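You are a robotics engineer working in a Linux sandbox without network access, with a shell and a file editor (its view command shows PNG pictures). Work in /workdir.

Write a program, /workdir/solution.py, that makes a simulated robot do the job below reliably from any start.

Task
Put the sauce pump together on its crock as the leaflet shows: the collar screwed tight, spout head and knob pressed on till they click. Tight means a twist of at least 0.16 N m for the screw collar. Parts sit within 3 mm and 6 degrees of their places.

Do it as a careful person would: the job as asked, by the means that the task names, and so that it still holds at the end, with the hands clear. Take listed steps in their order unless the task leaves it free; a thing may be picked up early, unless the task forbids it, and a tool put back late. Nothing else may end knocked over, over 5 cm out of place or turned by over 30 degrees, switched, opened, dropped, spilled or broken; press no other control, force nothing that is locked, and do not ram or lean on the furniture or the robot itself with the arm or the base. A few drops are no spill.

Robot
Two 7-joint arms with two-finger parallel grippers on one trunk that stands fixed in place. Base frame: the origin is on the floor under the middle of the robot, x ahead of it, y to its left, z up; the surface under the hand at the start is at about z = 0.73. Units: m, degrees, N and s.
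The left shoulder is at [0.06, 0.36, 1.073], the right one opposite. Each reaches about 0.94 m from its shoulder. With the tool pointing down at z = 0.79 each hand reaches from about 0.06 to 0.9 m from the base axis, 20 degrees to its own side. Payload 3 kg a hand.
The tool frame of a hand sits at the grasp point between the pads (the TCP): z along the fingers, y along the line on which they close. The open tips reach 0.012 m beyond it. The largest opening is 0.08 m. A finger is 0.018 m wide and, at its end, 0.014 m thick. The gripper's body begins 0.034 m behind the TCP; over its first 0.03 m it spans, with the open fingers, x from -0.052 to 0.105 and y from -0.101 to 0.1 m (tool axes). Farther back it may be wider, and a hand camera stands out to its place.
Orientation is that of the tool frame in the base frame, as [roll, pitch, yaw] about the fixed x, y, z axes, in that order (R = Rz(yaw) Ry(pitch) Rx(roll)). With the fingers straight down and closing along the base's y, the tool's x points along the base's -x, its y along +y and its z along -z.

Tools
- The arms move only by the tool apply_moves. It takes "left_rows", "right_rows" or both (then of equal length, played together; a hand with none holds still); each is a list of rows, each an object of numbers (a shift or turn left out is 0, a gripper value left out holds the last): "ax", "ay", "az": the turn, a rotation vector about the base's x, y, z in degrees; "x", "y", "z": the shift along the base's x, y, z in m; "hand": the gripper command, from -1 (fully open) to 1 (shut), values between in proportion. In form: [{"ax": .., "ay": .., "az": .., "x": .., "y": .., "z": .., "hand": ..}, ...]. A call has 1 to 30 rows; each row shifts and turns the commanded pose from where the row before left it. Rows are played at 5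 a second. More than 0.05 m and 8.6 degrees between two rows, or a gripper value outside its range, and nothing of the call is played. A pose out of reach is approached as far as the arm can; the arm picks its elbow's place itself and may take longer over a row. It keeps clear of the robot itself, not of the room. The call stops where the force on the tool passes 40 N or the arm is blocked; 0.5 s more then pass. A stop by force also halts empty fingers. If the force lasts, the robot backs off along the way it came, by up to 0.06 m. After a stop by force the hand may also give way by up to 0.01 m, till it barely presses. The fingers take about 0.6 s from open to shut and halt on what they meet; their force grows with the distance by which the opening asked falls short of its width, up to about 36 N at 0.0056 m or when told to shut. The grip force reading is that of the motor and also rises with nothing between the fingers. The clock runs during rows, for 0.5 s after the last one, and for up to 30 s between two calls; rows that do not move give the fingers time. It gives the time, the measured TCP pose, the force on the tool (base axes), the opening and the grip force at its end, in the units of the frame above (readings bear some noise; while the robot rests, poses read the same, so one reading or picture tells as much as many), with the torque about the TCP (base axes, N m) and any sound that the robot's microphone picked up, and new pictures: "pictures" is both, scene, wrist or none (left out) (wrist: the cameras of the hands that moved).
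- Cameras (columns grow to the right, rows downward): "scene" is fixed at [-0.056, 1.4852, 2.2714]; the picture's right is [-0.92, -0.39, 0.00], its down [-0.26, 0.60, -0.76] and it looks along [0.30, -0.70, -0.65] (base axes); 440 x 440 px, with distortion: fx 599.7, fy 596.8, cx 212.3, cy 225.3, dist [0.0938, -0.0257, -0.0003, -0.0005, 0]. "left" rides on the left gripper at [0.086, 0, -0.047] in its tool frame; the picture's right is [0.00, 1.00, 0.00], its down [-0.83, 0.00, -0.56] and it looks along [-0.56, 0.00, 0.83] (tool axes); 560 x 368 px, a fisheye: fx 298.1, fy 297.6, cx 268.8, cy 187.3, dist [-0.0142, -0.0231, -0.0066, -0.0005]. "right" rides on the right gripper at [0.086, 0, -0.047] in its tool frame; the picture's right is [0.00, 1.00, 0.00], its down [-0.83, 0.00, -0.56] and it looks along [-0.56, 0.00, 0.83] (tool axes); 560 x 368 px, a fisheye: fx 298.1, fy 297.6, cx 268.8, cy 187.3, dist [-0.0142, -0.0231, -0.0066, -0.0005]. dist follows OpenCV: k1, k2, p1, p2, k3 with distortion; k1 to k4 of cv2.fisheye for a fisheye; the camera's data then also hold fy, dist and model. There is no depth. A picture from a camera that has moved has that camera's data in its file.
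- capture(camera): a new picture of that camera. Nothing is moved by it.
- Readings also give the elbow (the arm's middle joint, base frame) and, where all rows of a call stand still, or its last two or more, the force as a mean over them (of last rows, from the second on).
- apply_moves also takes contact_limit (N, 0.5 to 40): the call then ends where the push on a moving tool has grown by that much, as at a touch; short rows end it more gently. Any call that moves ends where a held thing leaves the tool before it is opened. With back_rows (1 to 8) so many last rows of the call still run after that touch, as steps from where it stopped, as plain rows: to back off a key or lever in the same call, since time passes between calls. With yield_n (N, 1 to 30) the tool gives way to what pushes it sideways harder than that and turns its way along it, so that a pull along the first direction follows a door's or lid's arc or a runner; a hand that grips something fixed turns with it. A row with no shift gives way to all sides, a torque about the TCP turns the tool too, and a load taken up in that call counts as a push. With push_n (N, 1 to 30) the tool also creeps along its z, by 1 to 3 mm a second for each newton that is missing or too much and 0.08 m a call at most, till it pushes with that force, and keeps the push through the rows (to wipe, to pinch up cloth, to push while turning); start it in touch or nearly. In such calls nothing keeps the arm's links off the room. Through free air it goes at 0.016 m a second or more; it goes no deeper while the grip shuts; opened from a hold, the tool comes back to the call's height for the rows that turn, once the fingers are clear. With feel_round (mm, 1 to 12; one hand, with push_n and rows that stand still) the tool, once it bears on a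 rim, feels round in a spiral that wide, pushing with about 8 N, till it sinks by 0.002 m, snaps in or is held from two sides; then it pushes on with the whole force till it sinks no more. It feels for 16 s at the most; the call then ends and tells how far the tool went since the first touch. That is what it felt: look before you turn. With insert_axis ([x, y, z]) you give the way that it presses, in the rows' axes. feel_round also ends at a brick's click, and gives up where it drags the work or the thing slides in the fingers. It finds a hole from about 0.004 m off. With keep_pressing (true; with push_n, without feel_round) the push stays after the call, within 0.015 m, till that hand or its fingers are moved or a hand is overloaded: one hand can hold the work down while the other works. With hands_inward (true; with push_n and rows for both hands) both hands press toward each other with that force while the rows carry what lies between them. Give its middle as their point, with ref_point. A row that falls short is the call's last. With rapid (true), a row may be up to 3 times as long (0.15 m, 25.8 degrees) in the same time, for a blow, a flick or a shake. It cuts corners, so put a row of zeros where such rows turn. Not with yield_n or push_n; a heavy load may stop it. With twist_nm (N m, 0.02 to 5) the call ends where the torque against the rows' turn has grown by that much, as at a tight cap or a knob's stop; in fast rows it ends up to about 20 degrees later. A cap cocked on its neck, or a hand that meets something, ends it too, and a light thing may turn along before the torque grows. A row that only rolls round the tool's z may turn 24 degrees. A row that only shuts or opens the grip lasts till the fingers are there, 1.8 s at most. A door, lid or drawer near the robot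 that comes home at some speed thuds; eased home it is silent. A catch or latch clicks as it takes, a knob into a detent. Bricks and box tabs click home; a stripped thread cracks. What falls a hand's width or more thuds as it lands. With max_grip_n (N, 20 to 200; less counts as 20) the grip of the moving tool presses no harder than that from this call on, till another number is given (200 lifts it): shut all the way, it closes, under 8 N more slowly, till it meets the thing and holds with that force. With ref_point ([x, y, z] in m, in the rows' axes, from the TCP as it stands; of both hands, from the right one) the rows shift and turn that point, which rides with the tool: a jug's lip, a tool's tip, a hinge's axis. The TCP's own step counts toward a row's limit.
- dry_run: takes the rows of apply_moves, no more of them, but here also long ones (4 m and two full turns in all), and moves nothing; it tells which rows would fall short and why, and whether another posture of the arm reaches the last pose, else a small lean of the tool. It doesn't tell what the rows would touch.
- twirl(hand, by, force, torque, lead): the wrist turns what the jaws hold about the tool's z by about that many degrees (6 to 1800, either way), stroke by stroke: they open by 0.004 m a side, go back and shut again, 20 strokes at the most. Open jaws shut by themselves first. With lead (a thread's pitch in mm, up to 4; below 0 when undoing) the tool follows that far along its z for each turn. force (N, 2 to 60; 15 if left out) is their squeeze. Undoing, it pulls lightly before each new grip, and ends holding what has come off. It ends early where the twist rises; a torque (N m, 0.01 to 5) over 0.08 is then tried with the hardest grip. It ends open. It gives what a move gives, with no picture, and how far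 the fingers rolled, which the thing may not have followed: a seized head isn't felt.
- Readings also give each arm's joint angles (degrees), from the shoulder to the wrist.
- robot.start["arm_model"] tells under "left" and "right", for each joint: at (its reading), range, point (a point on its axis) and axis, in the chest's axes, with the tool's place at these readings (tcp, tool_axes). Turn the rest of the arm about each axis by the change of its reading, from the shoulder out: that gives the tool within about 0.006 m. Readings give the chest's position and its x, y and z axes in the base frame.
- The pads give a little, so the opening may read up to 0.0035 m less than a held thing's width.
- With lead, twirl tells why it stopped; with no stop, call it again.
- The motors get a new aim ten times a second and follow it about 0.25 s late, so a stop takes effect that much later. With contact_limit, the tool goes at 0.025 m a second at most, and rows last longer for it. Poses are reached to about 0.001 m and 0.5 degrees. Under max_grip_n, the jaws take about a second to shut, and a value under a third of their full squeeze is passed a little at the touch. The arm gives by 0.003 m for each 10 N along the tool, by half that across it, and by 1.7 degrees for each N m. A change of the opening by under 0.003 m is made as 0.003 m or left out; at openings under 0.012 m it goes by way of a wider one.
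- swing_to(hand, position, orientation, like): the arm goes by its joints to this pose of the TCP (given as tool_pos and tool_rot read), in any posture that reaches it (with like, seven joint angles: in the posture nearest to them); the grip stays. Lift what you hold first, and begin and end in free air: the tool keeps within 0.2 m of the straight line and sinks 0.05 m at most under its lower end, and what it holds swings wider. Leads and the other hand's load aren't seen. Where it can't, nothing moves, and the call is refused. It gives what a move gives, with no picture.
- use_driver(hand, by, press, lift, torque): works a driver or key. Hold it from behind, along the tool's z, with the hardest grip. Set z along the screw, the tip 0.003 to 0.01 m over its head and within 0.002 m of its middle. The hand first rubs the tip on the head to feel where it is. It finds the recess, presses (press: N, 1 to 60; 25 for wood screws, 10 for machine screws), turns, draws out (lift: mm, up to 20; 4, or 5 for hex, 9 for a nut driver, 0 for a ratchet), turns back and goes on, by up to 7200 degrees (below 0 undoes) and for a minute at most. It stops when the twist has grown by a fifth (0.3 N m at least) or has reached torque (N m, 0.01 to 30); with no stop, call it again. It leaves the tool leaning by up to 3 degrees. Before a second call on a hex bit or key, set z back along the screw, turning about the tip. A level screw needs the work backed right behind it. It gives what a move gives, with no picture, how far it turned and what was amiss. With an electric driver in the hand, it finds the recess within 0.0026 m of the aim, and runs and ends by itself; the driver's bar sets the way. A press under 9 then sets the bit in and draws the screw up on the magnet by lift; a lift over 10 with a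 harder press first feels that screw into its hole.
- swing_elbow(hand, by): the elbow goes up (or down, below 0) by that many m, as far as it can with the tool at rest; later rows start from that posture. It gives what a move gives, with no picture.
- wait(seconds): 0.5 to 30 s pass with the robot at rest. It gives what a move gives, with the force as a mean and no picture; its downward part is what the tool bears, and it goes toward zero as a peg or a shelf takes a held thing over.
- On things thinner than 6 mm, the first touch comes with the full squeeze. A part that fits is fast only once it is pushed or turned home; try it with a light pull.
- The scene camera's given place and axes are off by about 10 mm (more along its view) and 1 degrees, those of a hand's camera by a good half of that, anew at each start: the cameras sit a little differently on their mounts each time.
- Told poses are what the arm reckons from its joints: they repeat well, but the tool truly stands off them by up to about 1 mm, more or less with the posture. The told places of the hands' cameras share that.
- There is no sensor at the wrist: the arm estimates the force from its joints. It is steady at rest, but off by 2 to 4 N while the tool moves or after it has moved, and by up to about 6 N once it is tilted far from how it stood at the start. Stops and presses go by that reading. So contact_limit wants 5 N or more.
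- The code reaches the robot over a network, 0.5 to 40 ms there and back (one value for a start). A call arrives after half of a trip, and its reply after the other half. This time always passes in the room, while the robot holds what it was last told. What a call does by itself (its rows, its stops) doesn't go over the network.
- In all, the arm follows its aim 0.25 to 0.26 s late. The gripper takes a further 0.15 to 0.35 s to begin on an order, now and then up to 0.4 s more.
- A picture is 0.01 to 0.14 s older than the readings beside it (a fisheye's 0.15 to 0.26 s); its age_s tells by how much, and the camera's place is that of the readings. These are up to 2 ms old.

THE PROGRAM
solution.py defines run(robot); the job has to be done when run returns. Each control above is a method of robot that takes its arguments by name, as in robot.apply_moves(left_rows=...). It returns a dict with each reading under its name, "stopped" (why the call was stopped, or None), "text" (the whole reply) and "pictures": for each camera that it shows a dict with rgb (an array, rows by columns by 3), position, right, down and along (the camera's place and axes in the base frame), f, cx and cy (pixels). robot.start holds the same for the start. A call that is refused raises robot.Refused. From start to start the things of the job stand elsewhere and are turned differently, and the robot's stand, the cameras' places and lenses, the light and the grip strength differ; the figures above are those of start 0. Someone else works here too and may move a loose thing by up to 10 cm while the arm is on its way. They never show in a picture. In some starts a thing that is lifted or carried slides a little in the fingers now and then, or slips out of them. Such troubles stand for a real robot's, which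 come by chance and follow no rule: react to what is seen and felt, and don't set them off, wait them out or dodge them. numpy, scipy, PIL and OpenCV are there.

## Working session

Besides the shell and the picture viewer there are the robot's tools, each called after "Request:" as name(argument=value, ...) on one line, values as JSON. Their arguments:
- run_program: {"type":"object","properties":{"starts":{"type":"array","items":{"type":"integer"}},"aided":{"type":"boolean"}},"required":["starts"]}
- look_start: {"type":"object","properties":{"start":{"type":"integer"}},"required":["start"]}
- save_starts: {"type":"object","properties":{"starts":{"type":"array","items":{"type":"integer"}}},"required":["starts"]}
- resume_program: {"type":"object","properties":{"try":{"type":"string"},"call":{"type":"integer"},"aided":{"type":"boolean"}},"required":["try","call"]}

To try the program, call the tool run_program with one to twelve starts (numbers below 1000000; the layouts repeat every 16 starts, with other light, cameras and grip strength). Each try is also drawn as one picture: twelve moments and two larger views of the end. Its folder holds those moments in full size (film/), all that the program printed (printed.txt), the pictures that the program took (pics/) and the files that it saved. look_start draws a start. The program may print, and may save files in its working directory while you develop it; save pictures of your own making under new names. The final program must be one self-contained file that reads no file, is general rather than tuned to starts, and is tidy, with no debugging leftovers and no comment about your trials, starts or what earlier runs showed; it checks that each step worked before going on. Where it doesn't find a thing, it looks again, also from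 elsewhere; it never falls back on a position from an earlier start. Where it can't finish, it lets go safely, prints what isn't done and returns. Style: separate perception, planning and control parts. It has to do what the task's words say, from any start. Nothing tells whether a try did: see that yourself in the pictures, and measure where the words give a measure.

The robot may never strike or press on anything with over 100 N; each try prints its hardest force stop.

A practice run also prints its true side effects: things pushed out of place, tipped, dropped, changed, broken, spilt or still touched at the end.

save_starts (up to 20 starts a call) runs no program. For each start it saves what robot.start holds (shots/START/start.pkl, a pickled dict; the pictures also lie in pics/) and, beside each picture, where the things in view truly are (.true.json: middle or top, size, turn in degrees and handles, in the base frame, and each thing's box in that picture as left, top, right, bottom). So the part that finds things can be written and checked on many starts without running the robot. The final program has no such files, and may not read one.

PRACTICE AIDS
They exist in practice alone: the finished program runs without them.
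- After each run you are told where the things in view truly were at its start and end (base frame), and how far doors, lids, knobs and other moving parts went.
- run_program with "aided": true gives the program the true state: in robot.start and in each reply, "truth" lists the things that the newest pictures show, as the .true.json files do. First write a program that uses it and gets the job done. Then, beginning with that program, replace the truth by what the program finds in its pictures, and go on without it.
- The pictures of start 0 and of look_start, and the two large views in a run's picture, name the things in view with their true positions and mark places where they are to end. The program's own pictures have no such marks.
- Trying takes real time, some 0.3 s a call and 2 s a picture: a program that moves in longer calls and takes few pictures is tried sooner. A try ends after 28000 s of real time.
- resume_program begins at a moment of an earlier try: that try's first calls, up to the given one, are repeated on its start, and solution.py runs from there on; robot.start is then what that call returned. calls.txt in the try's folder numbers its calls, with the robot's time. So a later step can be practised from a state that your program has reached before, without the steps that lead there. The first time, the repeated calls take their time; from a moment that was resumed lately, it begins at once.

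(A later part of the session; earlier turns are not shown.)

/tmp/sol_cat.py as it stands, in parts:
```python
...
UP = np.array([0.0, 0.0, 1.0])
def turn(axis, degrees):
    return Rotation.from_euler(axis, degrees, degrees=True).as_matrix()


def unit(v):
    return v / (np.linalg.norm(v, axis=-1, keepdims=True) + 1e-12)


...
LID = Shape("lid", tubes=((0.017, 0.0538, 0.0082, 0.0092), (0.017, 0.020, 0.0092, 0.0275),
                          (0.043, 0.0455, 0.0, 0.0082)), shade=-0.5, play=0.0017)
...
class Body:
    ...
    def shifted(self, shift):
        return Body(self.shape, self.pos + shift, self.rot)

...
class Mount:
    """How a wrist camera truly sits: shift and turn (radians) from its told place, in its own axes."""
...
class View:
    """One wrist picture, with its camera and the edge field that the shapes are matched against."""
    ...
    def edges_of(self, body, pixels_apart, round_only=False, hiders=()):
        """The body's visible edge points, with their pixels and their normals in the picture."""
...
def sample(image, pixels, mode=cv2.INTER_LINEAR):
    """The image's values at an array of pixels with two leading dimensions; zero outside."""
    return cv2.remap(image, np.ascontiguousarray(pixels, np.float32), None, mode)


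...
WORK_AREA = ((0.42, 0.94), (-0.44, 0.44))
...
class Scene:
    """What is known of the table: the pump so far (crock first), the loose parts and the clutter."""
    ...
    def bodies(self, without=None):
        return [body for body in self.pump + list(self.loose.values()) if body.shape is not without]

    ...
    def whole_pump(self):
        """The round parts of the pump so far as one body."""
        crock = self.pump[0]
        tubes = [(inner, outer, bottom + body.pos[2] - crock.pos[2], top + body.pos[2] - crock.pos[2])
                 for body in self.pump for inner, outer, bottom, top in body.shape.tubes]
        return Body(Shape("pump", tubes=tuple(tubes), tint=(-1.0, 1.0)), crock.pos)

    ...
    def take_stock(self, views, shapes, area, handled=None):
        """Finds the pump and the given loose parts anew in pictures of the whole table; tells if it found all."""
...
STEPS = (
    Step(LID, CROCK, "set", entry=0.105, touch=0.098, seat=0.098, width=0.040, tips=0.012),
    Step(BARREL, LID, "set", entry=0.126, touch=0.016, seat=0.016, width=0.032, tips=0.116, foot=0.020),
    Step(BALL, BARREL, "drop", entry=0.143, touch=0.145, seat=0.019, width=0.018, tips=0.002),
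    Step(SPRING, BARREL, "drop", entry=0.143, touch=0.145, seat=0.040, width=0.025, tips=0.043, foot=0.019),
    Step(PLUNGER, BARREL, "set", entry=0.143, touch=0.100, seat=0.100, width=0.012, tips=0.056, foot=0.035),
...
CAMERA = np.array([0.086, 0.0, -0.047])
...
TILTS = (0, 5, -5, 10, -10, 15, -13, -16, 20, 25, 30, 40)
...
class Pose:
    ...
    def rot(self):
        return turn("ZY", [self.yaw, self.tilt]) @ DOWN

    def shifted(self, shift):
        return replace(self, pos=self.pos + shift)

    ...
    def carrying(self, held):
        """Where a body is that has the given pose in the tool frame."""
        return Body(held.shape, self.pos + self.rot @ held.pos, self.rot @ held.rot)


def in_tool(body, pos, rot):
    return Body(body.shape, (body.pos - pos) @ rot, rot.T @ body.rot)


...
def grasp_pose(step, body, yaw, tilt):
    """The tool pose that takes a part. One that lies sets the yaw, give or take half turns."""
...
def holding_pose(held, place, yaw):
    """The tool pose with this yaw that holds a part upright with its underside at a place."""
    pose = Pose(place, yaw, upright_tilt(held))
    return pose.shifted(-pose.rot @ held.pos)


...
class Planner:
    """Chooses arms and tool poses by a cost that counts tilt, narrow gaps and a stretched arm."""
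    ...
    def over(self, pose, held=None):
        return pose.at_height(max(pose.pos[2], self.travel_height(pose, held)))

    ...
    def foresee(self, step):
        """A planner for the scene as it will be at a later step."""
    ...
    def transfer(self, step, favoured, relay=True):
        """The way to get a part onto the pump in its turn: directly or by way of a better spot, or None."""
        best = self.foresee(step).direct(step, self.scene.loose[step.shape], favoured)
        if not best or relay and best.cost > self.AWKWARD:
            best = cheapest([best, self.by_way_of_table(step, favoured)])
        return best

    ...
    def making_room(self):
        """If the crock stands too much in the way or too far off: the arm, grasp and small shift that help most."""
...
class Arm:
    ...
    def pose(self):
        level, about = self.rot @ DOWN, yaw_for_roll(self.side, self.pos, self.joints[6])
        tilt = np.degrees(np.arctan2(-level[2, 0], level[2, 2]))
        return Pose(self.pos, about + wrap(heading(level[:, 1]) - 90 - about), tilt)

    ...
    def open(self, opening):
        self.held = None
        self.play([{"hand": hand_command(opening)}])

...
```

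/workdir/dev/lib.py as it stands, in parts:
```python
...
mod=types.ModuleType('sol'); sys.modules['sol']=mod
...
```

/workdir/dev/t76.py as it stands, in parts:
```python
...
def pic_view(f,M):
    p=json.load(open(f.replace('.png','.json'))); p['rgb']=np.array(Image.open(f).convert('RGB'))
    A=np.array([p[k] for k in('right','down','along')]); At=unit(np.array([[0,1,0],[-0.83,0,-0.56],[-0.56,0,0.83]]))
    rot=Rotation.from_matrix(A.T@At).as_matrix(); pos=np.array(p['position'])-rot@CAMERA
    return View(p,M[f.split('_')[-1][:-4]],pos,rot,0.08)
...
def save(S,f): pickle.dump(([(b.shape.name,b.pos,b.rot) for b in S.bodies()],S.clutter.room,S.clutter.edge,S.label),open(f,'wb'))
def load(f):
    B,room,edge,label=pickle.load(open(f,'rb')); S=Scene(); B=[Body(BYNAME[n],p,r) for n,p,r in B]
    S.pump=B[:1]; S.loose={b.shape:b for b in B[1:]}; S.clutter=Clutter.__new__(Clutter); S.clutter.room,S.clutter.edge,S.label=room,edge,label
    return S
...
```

```bash
cd /workdir; cat src/e_plan.py
```

```text
# ======================================================================================
# Planning
# ======================================================================================

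@dataclass(frozen=True)
class Step:
    """One step of the leaflet. Heights are those of the part's underside over the crock's."""
    shape: Shape
    guide: Shape    # the fitted part that it goes into or onto
    way: str        # "set", "drop", "screw" or "snap"
    entry: float    # where it comes level with the guide's top
    touch: float    # where it first bears on the pump; for a drop, the height of the finger tips
    seat: float     # where it ends
    width: float    # its width between the fingers
    tips: float     # how far over its underside the finger tips take it
    foot: float = None      # how far from its underside the fingers reach when it has fallen over, at least
    aside: float = 0.0      # how far from its axis the fingers take it


STEPS = (
    Step(LID, CROCK, "set", entry=0.105, touch=0.098, seat=0.098, width=0.040, tips=0.012),
    Step(BARREL, LID, "set", entry=0.126, touch=0.016, seat=0.016, width=0.032, tips=0.116, foot=0.020),
    Step(BALL, BARREL, "drop", entry=0.143, touch=0.145, seat=0.019, width=0.018, tips=0.002),
    Step(SPRING, BARREL, "drop", entry=0.143, touch=0.145, seat=0.040, width=0.025, tips=0.043, foot=0.019),
    Step(PLUNGER, BARREL, "set", entry=0.143, touch=0.100, seat=0.100, width=0.012, tips=0.056, foot=0.035),
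    Step(COLLAR, PLUNGER, "screw", entry=0.188, touch=0.121, seat=0.112, width=0.050, tips=0.023, foot=0.017),
    Step(HEAD, PLUNGER, "snap", entry=0.188, touch=0.181, seat=0.176, width=0.034, tips=0.005, foot=0.011),
    Step(KNOB, HEAD, "snap", entry=0.211, touch=0.203, seat=0.202, width=0.040, tips=0.003, foot=0.006),
)
TOP_GRIPS = {HEAD: replace(STEPS[-2], width=0.009, tips=0.0275),    # only to move a part; the head by its pin
             KNOB: replace(STEPS[-1], tips=0.009)}
WALL_GRIP = Step(CROCK, None, "set", entry=0.0, touch=0.0, seat=0.0, width=0.007, tips=0.087, aside=0.05)
LAST_LOW_STEP = STEPS[4]    # after it the pump is tall enough to hinder the hand
THREAD_PITCH, CROCK_SHIFT = 0.003, 0.036

SIDES = {"left": 1, "right": -1}
DOWN = np.diag([-1.0, 1.0, -1.0])
CAMERA = np.array([0.086, 0.0, -0.047])
FULL_OPENING, GRASP_SLACK, PALM_BEHIND = 0.08, 0.014, 0.034
WRIST_BACK, WRIST_ASIDE, UPPER_ARM, FOREARM, ARM_RADIUS = 0.207, 0.088, 0.327, 0.392, 0.056
ROLL_RANGE, SWIVEL = (-192.0, 102.0), 28.0
TILTS = (0, 5, -5, 10, -10, 15, -13, -16, 20, 25, 30, 40)
STEEPEST, MEETING_PLACE = 55, np.array([0.55, 0.0, 1.11])
HAND_BOXES = (((-0.021, 0.021), (-0.102, 0.102), (-0.070, -0.034)),     # body
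              ((-0.026, 0.026), (-0.102, 0.102), (-0.112, -0.070)),
              ((-0.032, 0.032), (-0.090, 0.090), (-0.160, -0.112)),     # flange
              ((0.070, 0.112), (-0.016, 0.016), (-0.083, -0.034)),      # camera
              ((0.030, 0.070), (-0.008, 0.008), (-0.110, -0.060)),
              ((-0.055, -0.021), (-0.018, 0.018), (-0.112, -0.040)))    # cable


@dataclass(frozen=True)
class Pose:
    """A tool pose with a level closing axis. Yaw isn't wrapped; a tilt over zero raises the camera."""
    pos: np.ndarray
    yaw: float = 0.0
    tilt: float = 0.0

    @property
    def rot(self):
        return turn("ZY", [self.yaw, self.tilt]) @ DOWN

    def shifted(self, shift):
        return replace(self, pos=self.pos + shift)

    def at_height(self, z):
        return self.shifted((z - self.pos[2]) * UP)

    def toward(self, goal, step=0.04):
        """Evenly spaced poses up to a goal, each within a row of the last."""
        shift, yaw, tilt = goal.pos - self.pos, goal.yaw - self.yaw, goal.tilt - self.tilt
        count = int(max(np.linalg.norm(shift) / step, np.hypot(yaw, tilt) / 7.5)) + 1
        return [Pose(self.pos + share * shift, self.yaw + share * yaw, self.tilt + share * tilt)
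                for share in np.arange(1, count + 1) / count]

    def carrying(self, held):
        """Where a body is that has the given pose in the tool frame."""
        return Body(held.shape, self.pos + self.rot @ held.pos, self.rot @ held.rot)


def in_tool(body, pos, rot):
    return Body(body.shape, (body.pos - pos) @ rot, rot.T @ body.rot)


def box_points(boxes, spacing):
    """Points on the faces of boxes."""
    points = []
    for box in boxes:
        sides = [np.linspace(a, b, 2 + int(abs(b - a) / spacing)) for a, b in box]
        grid = np.stack(np.meshgrid(*sides, indexing="ij"), -1)
        outer = np.ones(grid.shape[:3], bool)
        outer[1:-1, 1:-1, 1:-1] = False
        points.append(grid[outer])
    return np.concatenate(points)


def box_gap(points, boxes):
    """How far the points keep from the boxes."""
    low, high = np.min(boxes, 2), np.max(boxes, 2)
    return np.linalg.norm(np.clip(points[:, None], low, high) - points[:, None], axis=2).min()


PALM, OPEN_FINGERS = box_points(HAND_BOXES, 0.011), box_points(finger_boxes(FULL_OPENING), 1.0)


def shoulder(side):
    return np.array([0.06, 0.36 * SIDES[side], 1.073])


def wrist_roll(side, pose):
    """About the angle that the arm's last joint has at this pose."""
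    return SIDES[side] * (pose.yaw - heading(pose.pos - WRIST_BACK * pose.rot[:, 2] - shoulder(side)))


def yaw_for_roll(side, pos, roll):
    return heading(pos - shoulder(side)) + SIDES[side] * roll


def wrist_centre(side, pose):
    axis = pose.rot[:, 2]
    wrist = pose.pos - WRIST_BACK * axis
    back = shoulder(side) - wrist
    return wrist + WRIST_ASIDE * unit(back - axis * np.dot(back, axis))


def spare_reach(side, pose):
    return UPPER_ARM + FOREARM - np.linalg.norm(wrist_centre(side, pose) - shoulder(side))


def arm_balls(side, pose):
    """Middles of the balls that cover the wrist and the forearm, which bulges toward the other arm.
    As the arm picks its elbow's place itself, the wrist may swivel some way round the tool's axis."""
    wrist, axis = wrist_centre(side, pose), pose.rot[:, 2]
    span = min(np.linalg.norm(wrist - shoulder(side)), UPPER_ARM + FOREARM)
    along = unit(wrist - shoulder(side))
    left = unit(np.cross(UP, along))
    ahead = (span ** 2 + UPPER_ARM ** 2 - FOREARM ** 2) / (2 * span)
    elbow = shoulder(side) + ahead * along + np.sqrt(max(UPPER_ARM ** 2 - ahead ** 2, 0.0)) * np.cross(along, left)
    flange, bulge, balls = pose.pos - WRIST_BACK * axis, -0.085 * SIDES[side] * left, []
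    for swivel in Rotation.from_rotvec(np.outer([-SWIVEL, 0.0, SWIVEL], axis), degrees=True):
        joint, cheek = flange + swivel.apply([wrist - flange, wrist + bulge - flange])
        corners = np.array([pose.pos - 0.14 * axis, flange, joint, cheek, (cheek + elbow) / 2, elbow])
        balls.extend(np.linspace(corners[:-1], corners[1:], 5, endpoint=False))
    return np.vstack(balls)


def tip_drop(tilt):
    """How far the finger tips reach below the middle of the pads."""
    return 0.007 * np.cos(np.radians(tilt)) + 0.009 * abs(np.sin(np.radians(tilt)))


def grasp_pose(step, body, yaw, tilt):
    """The tool pose that takes a part. One that lies sets the yaw, give or take half turns."""
    if body.fallen:
        pose = Pose(body.pos, yaw + body.lies * wrap(2 * (body.heading - yaw)) / 2, tilt)
        pose = pose.shifted((step.foot - tip_drop(angle_between(pose.rot[:, 2], body.axis))) * body.axis)
        pose = pose.at_height(max(pose.pos[2], TABLE + 0.0015 + tip_drop(tilt)))
    else:
        pose = Pose(body.at(step.tips + tip_drop(tilt)), yaw, tilt)
    return pose.shifted(pose.rot @ ([0.0, step.aside, 0.0] - PAD_MIDDLE))


def headroom(body, grasp):
    """How far over a grasp the tool is when the finger tips are level with the part's top."""
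    return body.top - grasp.pos[2] + PAD_MIDDLE[2] + tip_drop(grasp.tilt)


def upright_tilt(held):
    """The tilt of the tool that brings a held part upright."""
    axis = DOWN @ held.axis
    return float(-np.degrees(np.arctan2(axis[0], axis[2])))


def holding_pose(held, place, yaw):
    """The tool pose with this yaw that holds a part upright with its underside at a place."""
    pose = Pose(place, yaw, upright_tilt(held))
    return pose.shifted(-pose.rot @ held.pos)


def meeting(side, step, held):
    """The poses at which a hand offers a fallen part and the other takes it by its top; None if they would touch."""
    lean = wrap(upright_tilt(held) + 40) - 40
    toward = -SIDES[side] * (90 if lean < 0 else 130)
    offer = Pose(MEETING_PLACE, toward if lean < 0 else wrap(toward + 180), lean / 2)
    grip = TOP_GRIPS.get(step.shape, step)
    take = Pose(offer.carrying(held).at(grip.tips + tip_drop(0)), wrap(toward + 180), -abs(lean) / 2)
    take = take.shifted(-take.rot @ PAD_MIDDLE)
    hand = offer.pos + np.vstack([PALM, box_points(finger_boxes(step.width), 0.003)]) @ offer.rot.T
    hand = (hand - take.pos) @ take.rot
    room = min(box_gap(hand, HAND_BOXES) - 0.005, box_gap(hand, finger_boxes(step.width)))
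    return (offer, take) if room > 0.001 else None


def release_height(step, held):
    """How high over the crock's underside the held part's is when it is let go or first bears."""
    if step.way != "drop":
        return step.touch
    pose = Pose(held.pos, 0.0, upright_tilt(held))
    return step.touch + (pose.rot @ (held.pos - PAD_MIDDLE))[2] + tip_drop(pose.tilt)


@dataclass
class Transfer:
    """How to take a part and where to bring it: onto the pump, to a better spot or to the other hand."""
    grip: Step
    side: str
    grasp: Pose
    place: Pose
    cost: float
    spot: Body = None


def cheapest(transfers):
    return min(filter(None, transfers), key=lambda transfer: transfer.cost, default=None)


class Planner:
    """Chooses arms and tool poses by a cost that counts tilt, narrow gaps and a stretched arm."""
    RISKY, AWKWARD, ASKEW = 120, 60, 15

    def __init__(self, scene):
        self.scene = scene
        self.shunned = []   # (side, pose, extra cost) of poses that turned out badly
        self.drift = 0.0    # in looking ahead, how far the pump may shift meanwhile; poses need so much more leeway

    # ---- reach and room

    def travel_height(self, pose, held=None):
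        """The height at which the tool and what it holds pass over everything."""
        tallest = max([TABLE + BARREL.height] + [body.top for body in self.scene.bodies()])
        points = [PALM, OPEN_FINGERS] + ([held.surface()] if held else [])
        return tallest + 0.025 - (np.vstack(points) @ pose.rot[2]).min()

    def over(self, pose, held=None):
        return pose.at_height(max(pose.pos[2], self.travel_height(pose, held)))

    def route(self, side, start, goal, held):
        """Poses on the way between two, clear over everything and drawn in where the arm would be too short."""
        poses = [self.over(pose, held) for pose in start.toward(goal, 0.036)[:-1]]
        inward = [unit((shoulder(side) - pose.pos) * [1, 1, 0]) for pose in poses]
        return [pose.shifted(1.2 * max(0.01 - spare_reach(side, pose), 0.0) * way) for pose, way in zip(poses, inward)]

    def strain(self, side, pose, height):
        """The cost of reaching a pose and the place over it at the given height."""
        spare = min(spare_reach(side, pose), spare_reach(side, pose.at_height(height)))
        roll = wrist_roll(side, pose)
        if (spare < 0.005 or not ROLL_RANGE[0] <= roll <= ROLL_RANGE[1] or abs(pose.tilt) > STEEPEST
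                or SIDES[side] * pose.pos[1] < -0.25):
            return np.inf
        shun = sum(cost for arm, bad, cost in self.shunned if arm == side and abs(pose.tilt - bad.tilt) < 4
                   and abs(pose.yaw - bad.yaw) < 12 and np.hypot(*(pose.pos - bad.pos)[:2]) < 0.02)
        stretched = 25000 * max(0.035 - spare, 0.0) ** 2 + self.RISKY * (spare < 0.005 + self.drift)
        return stretched + 0.02 * abs(roll + 30) + shun

    def crowding(self, side, pose, grip, solids, part):
        """The cost of the hand's and the arm's nearness to the solids, the table, the clutter and the part."""
        def fingers(opening, spacing):
            return pose.pos + box_points(finger_boxes(opening), spacing) @ pose.rot.T

        palm, own = pose.pos + PALM @ pose.rot.T, columns([part])
        hand = np.vstack([palm, fingers(grip.width + GRASP_SLACK, 0.005)])
        near = solids[np.hypot(*(solids[:, :2] - pose.pos[:2]).T) < solids[:, 2] + 0.2]
        room = min(gap(hand, near).min(), gap(arm_balls(side, pose), solids).min() - ARM_RADIUS,
                   palm[:, 2].min() - TABLE, gap(palm, own).min() + 0.005)
        if part.shape.spout and grip in STEPS:
            jaws = np.vstack([fingers(grip.width - 0.002, 0.003), fingers(grip.width + GRASP_SLACK, 0.003)])
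            room = min(room, 2 * gap(jaws, own[own[:, 2] == part.shape.spout[0][0]]).min())
        if room < 0.003:
            return np.inf
        edge, depth = self.scene.clutter.nearness(hand)
        narrow = 2e5 * max(0.016 - room, 0.0) ** 2 + self.RISKY * (room < 0.003 + self.drift)
        return narrow + min(2e5 * max(0.012 - edge, 0.0) ** 2, 100) + 1000 * depth

    # ---- grasping and placing

    def grasps(self, grip, body, favoured, tilts=TILTS):
        """Ways to take a part that are in reach and clear, as (cost, side, pose), tilt by tilt."""
        solids = columns(self.scene.bodies(without=body.shape))
        rolls = np.arange(ROLL_RANGE[0] + 2, ROLL_RANGE[1], 140 if body.lies else 3)
        for tilt in tilts:
            height, found = self.travel_height(Pose(body.pos, 0.0, tilt)) + grip.tips, []
            for side, roll in itertools.product(SIDES, rolls):
                pose = grasp_pose(grip, body, yaw_for_roll(side, body.pos, roll), tilt)
                cost = self.strain(side, pose, height)
                if np.isfinite(cost):
                    cost += self.crowding(side, pose, grip, solids, body) + abs(tilt) + 4 * (side != favoured)
                    found.append((cost, side, pose))
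            yield sorted((grasp for grasp in found if np.isfinite(grasp[0])), key=itemgetter(0))

    def placing(self, side, grip, held, goal, askew=np.inf):
        """The best pose to hold a part at a goal, with its cost; missing the goal's heading costs as given."""
        solids = columns(self.scene.bodies(without=held.shape))
        off_axis = np.hypot(*(solids[:, :2] - goal.pos[:2]).T) > 0.006
        solids = solids[off_axis | (solids[:, 2] > goal.shape.radius + 0.02)]
        yaws = [(yaw_for_roll(side, goal.pos, roll), 0.0) for roll in np.arange(ROLL_RANGE[0] + 10, ROLL_RANGE[1], 15)]
        if held.shape.spout:
            aligned = wrap(goal.heading - holding_pose(held, goal.pos, 0.0).carrying(held).heading)
            yaws = [(aligned + turns, 0.0) for turns in (-360, 0, 360)] + [(yaw, askew) for yaw, _ in yaws]
        poses = [(holding_pose(held, goal.pos, yaw), extra) for yaw, extra in yaws]
        height, best = self.travel_height(poses[0][0], held), (np.inf, None)
        options = [(self.strain(side, pose, height) + extra, pose) for pose, extra in poses]
        for cost, pose in sorted(options, key=itemgetter(0)):
            if cost < best[0]:
                cost += self.crowding(side, pose, grip, solids, pose.carrying(held))
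                best = min(best, (cost, pose), key=itemgetter(0))
        return best

    def fitting(self, side, step, held):
        """The best pose to hold a part on the pump, with its cost. A spout can be turned afterwards."""
        place = self.scene.fitted(step.guide).pos * [1, 1, 0] + (TABLE + release_height(step, held)) * UP
        return self.placing(side, step, held, Body(step.shape, place, turn("z", self.scene.label)), self.ASKEW)

    def direct(self, step, body, favoured):
        """The best way to bring a part onto the pump in one grasp, or None."""
        best, placings = None, {}
        for tilt, grasps in zip(TILTS, self.grasps(step, body, favoured)):
            for cost, side, pose in grasps:
                if best and cost >= best.cost:
                    break
                key = (side, pose.tilt, pose.yaw if step.shape.spout else 0)
                if key not in placings:
                    placings[key] = self.fitting(side, step, in_tool(body, pose.pos, pose.rot))
                more, place = placings[key]
                best = cheapest([best, place and Transfer(step, side, pose, place, cost + more)])
            if best and best.cost <= abs(tilt) + 5:
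                break
        return best

    def gatherings(self, step, favoured):
        """Ways to take a fallen part so that the other hand can take it over, the best first."""
        body = self.scene.loose[step.shape]
        grips = [replace(step, foot=foot) for foot in np.arange(step.foot, step.tips - 0.005, 0.015)] or [step]
        grasps = [(cost + 150 * abs(grip.foot - step.shape.height / 2), grip, side, pose) for grip in grips
                  for found in self.grasps(grip, body, favoured) for cost, side, pose in found]
        for cost, grip, side, pose in sorted(grasps, key=itemgetter(0)):
            poses = meeting(side, grip, in_tool(body, pose.pos, pose.rot))
            if poses:
                yield Transfer(grip, side, pose, poses[0], cost)

    def free_spots(self, shape):
        """Roomy places on the table near the middle of the work area, the best first."""
        spots = table_grid(((0.50, 0.76), (-0.24, 0.25)), 0.02).reshape(-1, 3)
        solids = columns(self.scene.bodies(without=shape))
        room = np.minimum(gap(spots, solids), self.scene.clutter.room_at(spots))
        merit = np.minimum(room, 0.11) - 0.15 * np.hypot(spots[:, 0] - 0.6, spots[:, 1])
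        for i in np.argsort(-merit)[:32:2]:
            for degrees in range(0, 360, 45) if shape.spout else [0]:
                spot = on_table(shape, spots[i], degrees)
                foot = spot.surface()
                if min(gap(foot, solids).min(), self.scene.clutter.room_at(foot).min()) > 0.025:
                    yield spot

    def setting_aside(self, side, grip, held):
        """A free spot for the held part and the pose that puts it there, or None."""
        spots = itertools.islice(self.free_spots(held.shape), 16)
        options = [(*self.placing(side, grip, held, spot), spot) for spot in spots]
        _, place, spot = min(options, key=itemgetter(0), default=(np.inf, None, None))
        return place and (spot, place)

    def foresee(self, step):
        """A planner for the scene as it will be at a later step."""
        later = copy.copy(self)
        scene = later.scene = copy.copy(self.scene)
        scene.pump, scene.loose = list(scene.pump), dict(scene.loose)
        for earlier in STEPS[:STEPS.index(step)]:
            if scene.loose.pop(earlier.shape, None):
                later.drift = max(later.drift, 0.006 if earlier.way == "screw" else 0.0025)
                scene.pump.append(Body(earlier.shape, scene.pump[0].pos + earlier.seat * UP, turn("z", scene.label)))
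        return later

    def by_way_of_table(self, step, favoured):
        """The best way to move a part now to a spot from where it can go on in its turn, or None."""
        body, later, best = self.scene.loose[step.shape], self.foresee(step), None
        grips = [step, TOP_GRIPS[HEAD]] if step.shape is HEAD else [step]
        grasps = [(cost + 15 * (grip is not step), grip, side, pose) for grip in grips
                  for found in self.grasps(grip, body, favoured) for cost, side, pose in found[:3]]
        grasps = sorted(grasps, key=itemgetter(0))[:6]
        for spot in itertools.islice(self.free_spots(step.shape), 12) if grasps else ():
            later.scene.loose[step.shape] = spot
            onward = later.direct(step, spot, favoured)
            for cost, grip, side, pose in grasps if onward else ():
                more, place = self.placing(side, grip, in_tool(body, pose.pos, pose.rot), spot)
                total = cost + more + onward.cost + 15
                best = cheapest([best, place and Transfer(grip, side, pose, place, total, spot)])
            if best and best.cost < grasps[0][0] + 0.65 * self.AWKWARD:
                break
        return best

    def transfer(self, step, favoured, relay=True):
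        """The way to get a part onto the pump in its turn: directly or by way of a better spot, or None."""
        best = self.foresee(step).direct(step, self.scene.loose[step.shape], favoured)
        if not best or relay and best.cost > self.AWKWARD:
            best = cheapest([best, self.by_way_of_table(step, favoured)])
        return best

    # ---- making room

    def hardship(self, step):
        """What a step is going to cost at best. The late parts can be moved before the plunger goes in."""
        if step.way == "screw" and not self.foresee(STEPS[-1]).screwing():
            return np.inf
        best = self.foresee(min(step, LAST_LOW_STEP, key=STEPS.index)).transfer(step, None)
        best = best or self.foresee(step).transfer(step, None)
        return best.cost if best else np.inf

    def making_room(self):
        """If the crock stands too much in the way or too far off: the arm, grasp and small shift that help most."""
        costs = {step: self.hardship(step) for step in STEPS}
        crock, best, bound = self.scene.pump[0], None, max(costs.values()) - self.AWKWARD
        trace("hardship", [round(c) if np.isfinite(c) else c for c in costs.values()])  # DEV
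        if bound < self.AWKWARD:
            return None
        grasps = sorted(itertools.chain(*self.grasps(WALL_GRIP, crock, None, TILTS[:6])), key=itemgetter(0))
        solids, clutter = columns(self.scene.loose.values()), self.scene.clutter
        hardest_first = sorted(costs, key=costs.get)[::-1]
        for degrees in (180, 150, 210, 120, 240, 90, 270, 60, 300):
            shift = CROCK_SHIFT * turn("z", degrees)[:, 0]
            later, wall = self.foresee(STEPS[0]), crock.shifted(shift).surface()
            later.scene.pump = [crock.shifted(shift)]
            way = next(((side, pose, shift) for _, side, pose in grasps if np.isfinite(
                self.strain(side, pose.shifted(shift), self.travel_height(pose))
                + self.crowding(side, pose.shifted(shift), WALL_GRIP, solids, crock.shifted(shift)))), None)
            if way and min(gap(wall, solids).min(), clutter.room_at(wall).min()) > 0.008:
                under = list(itertools.takewhile(lambda cost: cost < bound, map(later.hardship, hardest_first)))
                if len(under) == len(STEPS):
                    best, bound = way, max(under) - 10
                    if bound < self.AWKWARD:
                        break
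        trace("room", best, bound)  # DEV
        return best

    # ---- working on the pump

    def turning(self, step, twist, favoured):
        """A grasp on the pump's top part, as (side, pose, twist), with as much of the twist as the wrist allows."""
        body = self.scene.fitted(step.shape)
        for share in (1.0, 0.5, 0.25):
            for _, side, pose in itertools.chain.from_iterable(self.grasps(step, body, favoured)):
                on_the_way = pose.toward(grasp_pose(step, body, pose.yaw + share * twist, pose.tilt))
                if all(np.isfinite(self.strain(side, later, self.travel_height(pose))) for later in on_the_way):
                    return side, pose, share * twist
        return None

    def screwing(self):
        """The arm that best reaches the collar from straight above, or None."""
        collar = self.scene.fitted(COLLAR)
        poses = {side: Pose(collar.at(0.04), yaw_for_roll(side, collar.pos, -30)) for side in SIDES}
        costs = {side: self.strain(side, pose, self.travel_height(pose)) for side, pose in poses.items()}
        side = min(costs, key=costs.get)
        return side if np.isfinite(costs[side]) else None

    def looking(self, point, azimuths, sides, distance, tilts):
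        """The arm and pose to look at a point from about one of the given azimuths and a distance, or None."""
        options, heights = [], {tilt: self.travel_height(Pose(point, 0.0, tilt)) for tilt in tilts}
        for side, azimuth, swerve, tilt, nearer in itertools.product(
                sides, azimuths, (0, 20, -20, 45, -45, 90, -90, 135, -135), tilts, (0.0, min(distance, 0.04))):
            yaw = yaw_for_roll(side, point, -45)
            pose = Pose(point, yaw + wrap(azimuth + swerve - 180 - yaw), tilt)
            pose = pose.shifted(-pose.rot @ CAMERA - (distance - nearer) * turn("z", pose.yaw)[:, 0])
            pose = pose.at_height(max(heights[tilt], point[2] + 0.04))
            cost = self.strain(side, pose, pose.pos[2]) + abs(swerve) / 2 + abs(tilt) + 200 * nearer
            if np.isfinite(cost):
                depth = self.scene.clutter.nearness(pose.pos + PALM @ pose.rot.T)[1]
                options.append((cost + 1000 * depth + 12 * (side != sides[0]), side, pose))
        return min(options, key=itemgetter(0))[1:] if options else None
```

```bash
cd /workdir/dev; sed -n 1,237p ../src/b_shapes.py | grep -n -A14 "^CROCK\|^LID" | head -50; cat > t80.py <<'EOF'
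from t76 import *
R='/workdir/runs/054_start4000/pics/'
F=[f for f in sorted(glob.glob(R+'*.png')) if '/000_' not in f]
M={'left':Mount(),'right':Mount()}
V=[pic_view(f,M) for f in F[:12]]; S=Scene(); print(S.take_stock(V,[s.shape for s in STEPS],WORK_AREA)); 
for b in S.bodies(): print(b.shape.name,b.pos.round(3))
save(S,'/tmp/scenes/4000a.pkl')
mod.trace=print
for k in (13,25):
    print([f[-13:] for f in F[k:k+12]])
    V=[pic_view(f,M) for f in F[k:k+12]]; print(S.take_stock(V,[s.shape for s in STEPS],WORK_AREA))
    for b in S.bodies(): print(b.shape.name,b.pos.round(3))
save(S,'/tmp/scenes/4000b.pkl')
P=Planner(S); t=time.time(); print(P.making_room(), time.time()-t)
for s in STEPS:
    t=P.transfer(s,'left'); print(s.shape.name, t and (t.side,round(t.cost),t.grasp.tilt,t.place.tilt,t.spot and t.spot.pos))
EOF
mkdir -p /tmp/scenes; time python t80.py
```

```text
116:CROCK = Shape("crock", tubes=((0.047, 0.053, 0.008, 0.105), (0.0, 0.053, 0.0045, 0.008)), tint=(0.08, 0.35))
117:LID = Shape("lid", tubes=((0.017, 0.0538, 0.0082, 0.0092), (0.017, 0.020, 0.0092, 0.0275),
118-                          (0.043, 0.0455, 0.0, 0.0082)), shade=-0.5, play=0.0017)
119-BARREL = Shape("barrel", tubes=((0.0136, 0.016, 0.001, 0.1118), (0.0136, 0.0195, 0.1118, 0.113),
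120-                                (0.0136, 0.016, 0.113, 0.127)),
121-               tint=(-0.04, 0.20), shade=-0.25, leans=(68, 78, 88, 98, 108))
122-BALL = Shape("ball", dome=(0.009, 0.009, 0.009))
123-SPRING = Shape("spring", tubes=((0.0108, 0.0125, 0.0, 0.060),), shade=-0.15, leans=(70, 80, 90))
124-PLUNGER = Shape("plunger", tubes=((0.0, 0.0125, 0.0015, 0.015), (0.0, 0.006, 0.015, 0.076),
125-                                  (0.0, 0.0044, 0.076, 0.088)), shade=-0.3, play=0.0014, leans=(76, 86, 96, 106))
126-COLLAR = Shape("collar", tubes=((0.021, 0.0247, 0.0013, 0.033), (0.0063, 0.0247, 0.033, 0.0348)),
127-               shade=-1.2, play=0.0007, leans=(90, 180))
128-HEAD = Shape("spout head", tubes=((0.005, 0.017, 0.0, 0.010), (0.0, 0.017, 0.010, 0.026), (0.0, 0.0045, 0.026, 0.034)),
129-             spout=((0.004, (0.019, 0.0, 0.0192), (0.072, 0.0, 0.0192)),
130-                    (0.004, (0.0725, 0.0, 0.0175), (0.078, 0.0, 0.0085))), shade=0.2, leans=(90, 147))
131-KNOB = Shape("knob", tubes=((0.005, 0.0195, 0.0, 0.008), (0.0, 0.0195, 0.008, 0.014)), dome=(0.0195, 0.014, 0.006),
True
crock [ 0.723 -0.071  0.73 ]
collar [0.625 0.194 0.73 ]
knob [0.765 0.103 0.73 ]
barrel [0.661 0.056 0.73 ]
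lid [0.764 0.221 0.73 ]
spout head [0.584 0.064 0.731]
plunger [ 0.583 -0.048  0.731]
spring [ 0.53  -0.122  0.73 ]
ball [ 0.863 -0.16   0.73 ]
['/050_left.png', '/052_left.png', '/055_left.png', '/057_left.png', '/060_left.png', '/062_left.png', '066_right.png', '068_right.png', '071_right.png', '073_right.png', '076_right.png', '078_right.png']
cands collar [0.79, 0.0, -0.28]
cands knob [0.75, 0.33, 0.01]
cands barrel [0.68, 0.2, 0.15]
cands lid [0.77, 0.28, 0.25]
cands spout head [0.65, 0.19, 0.1]
cands plunger [0.67, 0.23, 0.1]
cands spring [0.58, 0.25, 0.08]
cands ball [0.0, -0.51, -0.91]
news [([0.84, -0.03], 0.165), ([0.85, -0.13], 0.072), ([0.38, 0.03], 0.025), ([0.36, 0.14], 0.017), ([0.73, -0.05], 0.017)]
dropped ball [(-0.62, [0.385, 0.004, 0.744], 0, 0)]
False
crock [ 0.794 -0.096  0.73 ]
collar [0.625 0.194 0.73 ]
knob [0.765 0.103 0.73 ]
barrel [0.661 0.057 0.73 ]
lid [0.764 0.22  0.73 ]
spout head [0.584 0.064 0.73 ]
plunger [ 0.583 -0.048  0.73 ]
spring [ 0.53  -0.122  0.73 ]
['/082_left.png', '/084_left.png', '/086_left.png', '/089_left.png', '/091_left.png', '/094_left.png', '098_right.png', '101_right.png', '103_right.png', '105_right.png', '108_right.png', '110_right.png']
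cands collar [0.76, 0.0, -0.31]
cands knob [0.74, 0.3, 0.05]
cands barrel [0.68, 0.17, 0.13]
cands lid [0.78, 0.25, 0.24]
cands spout head [0.64, 0.08, 0.06]
cands plunger [0.63, 0.13, 0.08]
cands spring [0.59, 0.19, 0.0]
cands ball [0.57, 0.0, -0.46]
True
crock [ 0.794 -0.096  0.73 ]
collar [0.625 0.194 0.73 ]
knob [0.765 0.103 0.73 ]
barrel [0.661 0.057 0.73 ]
lid [0.764 0.22  0.73 ]
spout head [0.584 0.064 0.73 ]
plunger [ 0.583 -0.048  0.73 ]
spring [ 0.53  -0.123  0.73 ]
ball [ 0.863 -0.16   0.73 ]
hardship [38, 10, inf, 9, 10, 12, 12, 37]
room None inf
None 22.9853355884552
lid ('left', 34, 25, 24.99996766574309, None)
barrel ('right', 10, -5, -4.999960010796513, None)
ball None
spring ('right', 9, 0, 1.858316145695563e-05, None)
plunger ('right', 10, 0, 1.580634427456379e-05, None)
collar ('right', 12, -5, -5.000000671858952, None)
spout head ('right', 12, -5, -5.000101205665798, None)
knob ('left', 36, 30, 30.000004117573212, None)
real	3m4.908s
user	3m7.213s
sys	0m1.312s
```

```bash
cd /workdir/dev; cat > t81.py <<'EOF'
from t76 import *
p0=json.load(open('/workdir/runs/054_start4000/pics/129_left.json')); p0['rgb']=np.zeros((368,560,3),'u1')
At=unit(np.array([[0,1,0],[-0.83,0,-0.56],[-0.56,0,0.83]]))
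def fake(pose,held,opening):
    p=dict(p0); p['position']=pose.pos+pose.rot@CAMERA
    for k,a in zip(('right','down','along'),At): p[k]=pose.rot@a
    m=Mount(); m.spread=np.array([0.001]*3+[0.004]*3)
    return View(p,m,pose.pos,pose.rot,opening,pose.carrying(held))
def share(body,view): return sample(view.usable,view.edges_of(body,3)[1][None],cv2.INTER_NEAREST).mean()
S=load('/tmp/scenes/4000b.pkl'); P=Planner(S)
for step in STEPS[:2]+STEPS[5:]:
  L=P.foresee(step)
  for tilt in sorted(TILTS):
    body=S.loose[step.shape]; g=grasp_pose(step,body,0,tilt); held=in_tool(body,g.pos,g.rot)
    low=holding_pose(held,S.pump[0].pos+(step.entry+0.012)*UP,180.); high=L.over(low,held); W=L.scene.whole_pump()
    out=[share(W,fake(q,held,step.width)) for q in (high,low)]
    if step.shape is LID: out+=[share(W,fake(high.shifted(d*turn('z',high.yaw+a)[:,0]),held,step.width)) for d in (0.08,0.10) for a in (0,45,90,120)]
    if step.shape is LID or tilt in (-16,0,40): print(step.shape.name,tilt,np.round(out,2))
EOF
python t81.py; grep -h "pump 0\." ../runs/053*/trace.txt | head -0; cat ../src/y_dev.py
```

```text
lid -16 [0.67 0.6  0.5  0.53 0.81 0.62 0.36 0.45 0.87 0.62]
lid -13 [0.69 0.58 0.52 0.57 0.78 0.59 0.38 0.48 0.83 0.6 ]
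lid -10 [0.66 0.55 0.53 0.62 0.75 0.55 0.4  0.5  0.81 0.57]
lid -5 [0.61 0.52 0.56 0.65 0.71 0.51 0.43 0.56 0.76 0.54]
lid 0 [0.56 0.47 0.59 0.64 0.67 0.48 0.47 0.64 0.73 0.52]
lid 5 [0.51 0.39 0.55 0.72 0.63 0.46 0.51 0.75 0.69 0.51]
lid 10 [0.45 0.34 0.52 0.78 0.6  0.44 0.56 0.83 0.67 0.46]
lid 15 [0.36 0.29 0.55 0.76 0.59 0.39 0.61 0.86 0.65 0.42]
lid 20 [0.18 0.13 0.61 0.73 0.56 0.33 0.63 0.82 0.63 0.38]
lid 25 [0.03 0.01 0.73 0.69 0.55 0.28 0.68 0.77 0.62 0.32]
lid 30 [0.   0.   0.72 0.65 0.51 0.25 0.78 0.72 0.59 0.28]
lid 40 [0.   0.   0.68 0.59 0.41 0.2  0.64 0.66 0.5  0.23]
barrel -16 [0.64 0.66]
barrel 0 [0.77 0.77]
barrel 40 [0.51 0.48]
collar -16 [0.94 0.91]
collar 0 [0.97 0.91]
collar 40 [0.26 0.26]
spout head -16 [0.94 0.95]
spout head 0 [1.   0.96]
spout head 40 [0.43 0.42]
knob -16 [0.93 0.94]
knob 0 [0.99 0.92]
knob 40 [0.54 0.51]


import pickle, time
TRUTH, LOG, LAST, FIRST = {}, [], {}, {}
TRUE_NAMES = {'sauce crock': CROCK, 'crock lid': LID, 'pump barrel': BARREL, 'valve ball': BALL, 'pump spring': SPRING, 'pump plunger': PLUNGER, 'screw collar': COLLAR, 'spout head': HEAD, 'push knob': KNOB}
def trace(*a):
    with open('trace.txt', 'a') as f: print(*a, file=f)
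class recorded:
    def __init__(s, robot):
        s.robot, s.start, s.n, s.Refused = robot, robot.start, 0, robot.Refused
        s.note(robot.start)
    def note(s, r):
        names = [t['name'] for t in r.get('truth') or []]
        for t in r.get('truth') or []:
            if t['name'] in TRUE_NAMES:
                sh = TRUE_NAMES[t['name']]
                TRUTH[sh] = t; FIRST.setdefault(sh, t)
            if names.count(t['name']) > 1 or t['name'] in ('tier spacer', 'leaflet'): continue
            p = LAST.get(t['name'])
            if p and np.hypot(*np.subtract(p['centre'], t['centre'])[:2]) > 0.004 and abs(t['foot_top_z'][0] - TABLE) < .003 and abs(p['foot_top_z'][0] - TABLE) < .003:
                trace('   MOVED', t['name'], p['centre'], '->', t['centre'], 'yaw', p['yaw'], t['yaw'], 'call', s.n, 'tcps', r['left_tool_pos'], r['right_tool_pos'])
            LAST[t['name']] = t
        with open('truths.pkl', 'ab') as f:
            pickle.dump((s.n, {k: v for k, v in r.items() if k not in ('pictures', 'arm_model')}), f)
        return r
    def __getattr__(s, name):
        def call(**k):
            r = getattr(s.robot, name)(**k); s.n += 1
            for l in r['text'].split('\n'):
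                if not l.startswith(('time_s', 'left_', 'right_', 'chest')) and 'joints allow' not in l and 'changed by as much' not in l and 'picture' not in l and l.strip():
                    trace(f'   >> call {s.n} t={r.get("time_s")}', l[:160])
            LOG.append(s.n)
            return s.note(r)
        return call
def note_view(arm):
    with open('views.pkl', 'ab') as f:
        pickle.dump(dict(call=len(LOG), arm=arm.side, pic=arm.reply['pictures'][arm.side], pos=arm.pos, rot=arm.rot, width=arm.opening, truth=arm.reply.get('truth'),
                         mount=dict(arm.mount.__dict__), held=arm.held and (arm.held.shape.name, arm.held.pos, arm.held.rot)), f)
def truth_label():
    return TRUTH and wrap(TRUTH[CROCK]['yaw'] - 90)
def true_yaws():
    return [TRUTH[s]['yaw'] if s in TRUTH else 0 for s in (COLLAR, LID, CROCK)]
def compare(tag, body):
    t = TRUTH.get(body.shape)
    if t is None:
        return trace('  ', tag, body.shape.name[:6], body.pos.round(4), f'lean {body.lean:.0f}', f'#{len(LOG)}')
    p = np.array([*t['centre'][:2], t['foot_top_z'][0]]); extra = ''; q = body.middle; q[2] = body.pos[2]
    if body.lies: p, q = np.array(t['centre']), body.middle
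    if body.shape.spout:
        p -= 0.0325 * turn('z', t['yaw'] - 90)[:, 0]; extra = f"spin {wrap(heading(body.rot[:, 0]) - t['yaw'] + 90):.1f}"
    if t['tilt']: extra += f" TILT {t['tilt']}"
    trace('  ', tag, body.shape.name[:6], 'err', ((q - p) * 1000).round(1), extra, f'#{len(LOG)}')
def show_truth():
    for sh, t in TRUTH.items():
        f = FIRST.get(sh)
        if f and (f['centre'] != t['centre'] or t['tilt']): trace('   TRUTH', sh.name, f['centre'], '->', t['centre'], 'tilt', t['tilt'], 'yaw', t['yaw'])
```

```bash
cd /workdir/runs; grep -l "crock isn't where" */printed.txt; echo ---; grep -H "MOVED sauce crock" */trace.txt | cut -c1-210 | awk '{print}' | head -40; echo ---; cat */printed.txt | grep Setback | sed 's/[0-9.]\+/N/g' | sort | uniq -c | sort -rn | head -40
```

```text
040_start1000/printed.txt
041_start1000/printed.txt
053_start3022/printed.txt
054_start4000/printed.txt
---
026_start109/trace.txt:   MOVED sauce crock [0.597, 0.128, 0.782] -> [0.522, 0.128, 0.782] yaw 6.0 7.0 call 34 tcps [0.3807, 0.4782, 1.0799] [0.474, 0.14, 0.8287]
026_start112/trace.txt:   MOVED sauce crock [0.723, -0.07, 0.782] -> [0.658, -0.032, 0.782] yaw -3.0 -3.0 call 34 tcps [0.3801, 0.4792, 1.0796] [0.6162, -0.0052, 0.83]
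038_start302/trace.txt:   MOVED sauce crock [0.702, 0.101, 0.782] -> [0.684, 0.131, 0.782] yaw -93.0 -93.0 call 35 tcps [0.7202, 0.1656, 0.829] [0.3808, -0.4799, 1.0795]
053_start3022/trace.txt:   MOVED sauce crock [0.702, 0.1, 0.782] -> [0.621, 0.125, 0.782] yaw -93.0 -96.0 call 29 tcps [0.7395, 0.1373, 0.8941] [0.381, -0.4794, 1.0796]
053_start3038/trace.txt:   MOVED sauce crock [0.703, 0.101, 0.782] -> [0.666, 0.101, 0.782] yaw -93.0 -93.0 call 35 tcps [0.7021, 0.1344, 0.8287] [0.38, -0.4792, 1.0797]
053_start3040/trace.txt:   MOVED sauce crock [0.724, -0.07, 0.782] -> [0.688, -0.069, 0.782] yaw -3.0 -3.0 call 34 tcps [0.3798, 0.4808, 1.0798] [0.6462, -0.0433, 0.8291]
053_start3054/trace.txt:   MOVED sauce crock [0.703, 0.102, 0.782] -> [0.666, 0.102, 0.783] yaw -94.0 -94.0 call 35 tcps [0.7026, 0.1358, 0.8289] [0.3806, -0.4797, 1.0803]
053_start3056/trace.txt:   MOVED sauce crock [0.723, -0.069, 0.782] -> [0.687, -0.069, 0.782] yaw -3.0 -3.0 call 34 tcps [0.3801, 0.4803, 1.0795] [0.645, -0.0424, 0.8292]
053_start3070/trace.txt:   MOVED sauce crock [0.703, 0.101, 0.782] -> [0.671, 0.083, 0.782] yaw -93.0 -93.0 call 35 tcps [0.7076, 0.1165, 0.8294] [0.3804, -0.4789, 1.0794]
053_start3072/trace.txt:   MOVED sauce crock [0.723, -0.069, 0.783] -> [0.687, -0.068, 0.782] yaw -3.0 -3.0 call 34 tcps [0.3794, 0.4797, 1.0798] [0.6446, -0.0421, 0.8289]
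---
     18 Setback: fell over
     12 Setback: toppled on purpose
     12 Setback: the lid slipped out of the fingers
     10 Setback: the lid isn't where it was
     10 Setback: the collar slipped out of the fingers
      8 Setback: the crock isn't where it was
      8 Setback: the barrel slipped out of the fingers
      8 Setback: no grasp
      6 Setback: the spout head isn't where it was
      5 Setback: there is no clear way to take the spout head
      5 Setback: the spout head slipped out of the fingers
      5 Setback: the left arm doesn't reach [N N N]
      5 Setback: the collar isn't where it was
      5 Setback: the ball isn't where it was
      4 Setback: there is no clear way to take the barrel
      4 Setback: there is no clear way to pick up the knob
      4 Setback: there is no clear way to pick up the barrel
      4 Setback: the spring is nowhere to be seen
      4 Setback: the spout head is nowhere to be seen
      3 Setback: the spring slipped out of the fingers
      3 Setback: the plunger slipped out of the fingers
      3 Setback: the left arm doesn't reach [N N N  ]
      3 Setback: test: dropped
      2 Setback: the left arm was stopped: stopped in row N (left hand): the force on the tool changed by as much as was asked; the commanded pose now lies on the row's line, as far along as the tool got
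      2 Setback: the knob isn't where it was
      2 Setback: the fingers closed to N m instead of N m
      1 Setback: the spring doesn't show on the pump
      1 Setback: the spring doesn't go onto the barrel
      1 Setback: the spout head didn't click
      1 Setback: the right arm doesn't reach [N N N]
      1 Setback: the right arm doesn't reach [N   N  N]
      1 Setback: the left arm was stopped: stopped in row N (left hand): the arm was blocked (forearm on something outside); the commanded pose is now the measured one
      1 Setback: the knob slipped out of the fingers
      1 <run_path>NSetback: the spring doesn't go onto the barrel
      1 <run_path>NSetback: the lid slipped out of the fingers
      1     raise Setback(f"the {stepNshapeNname} doesn't go onto the {stepNguideNname}")
      1     raise Setback(f"the {name} slipped out of the fingers")
```

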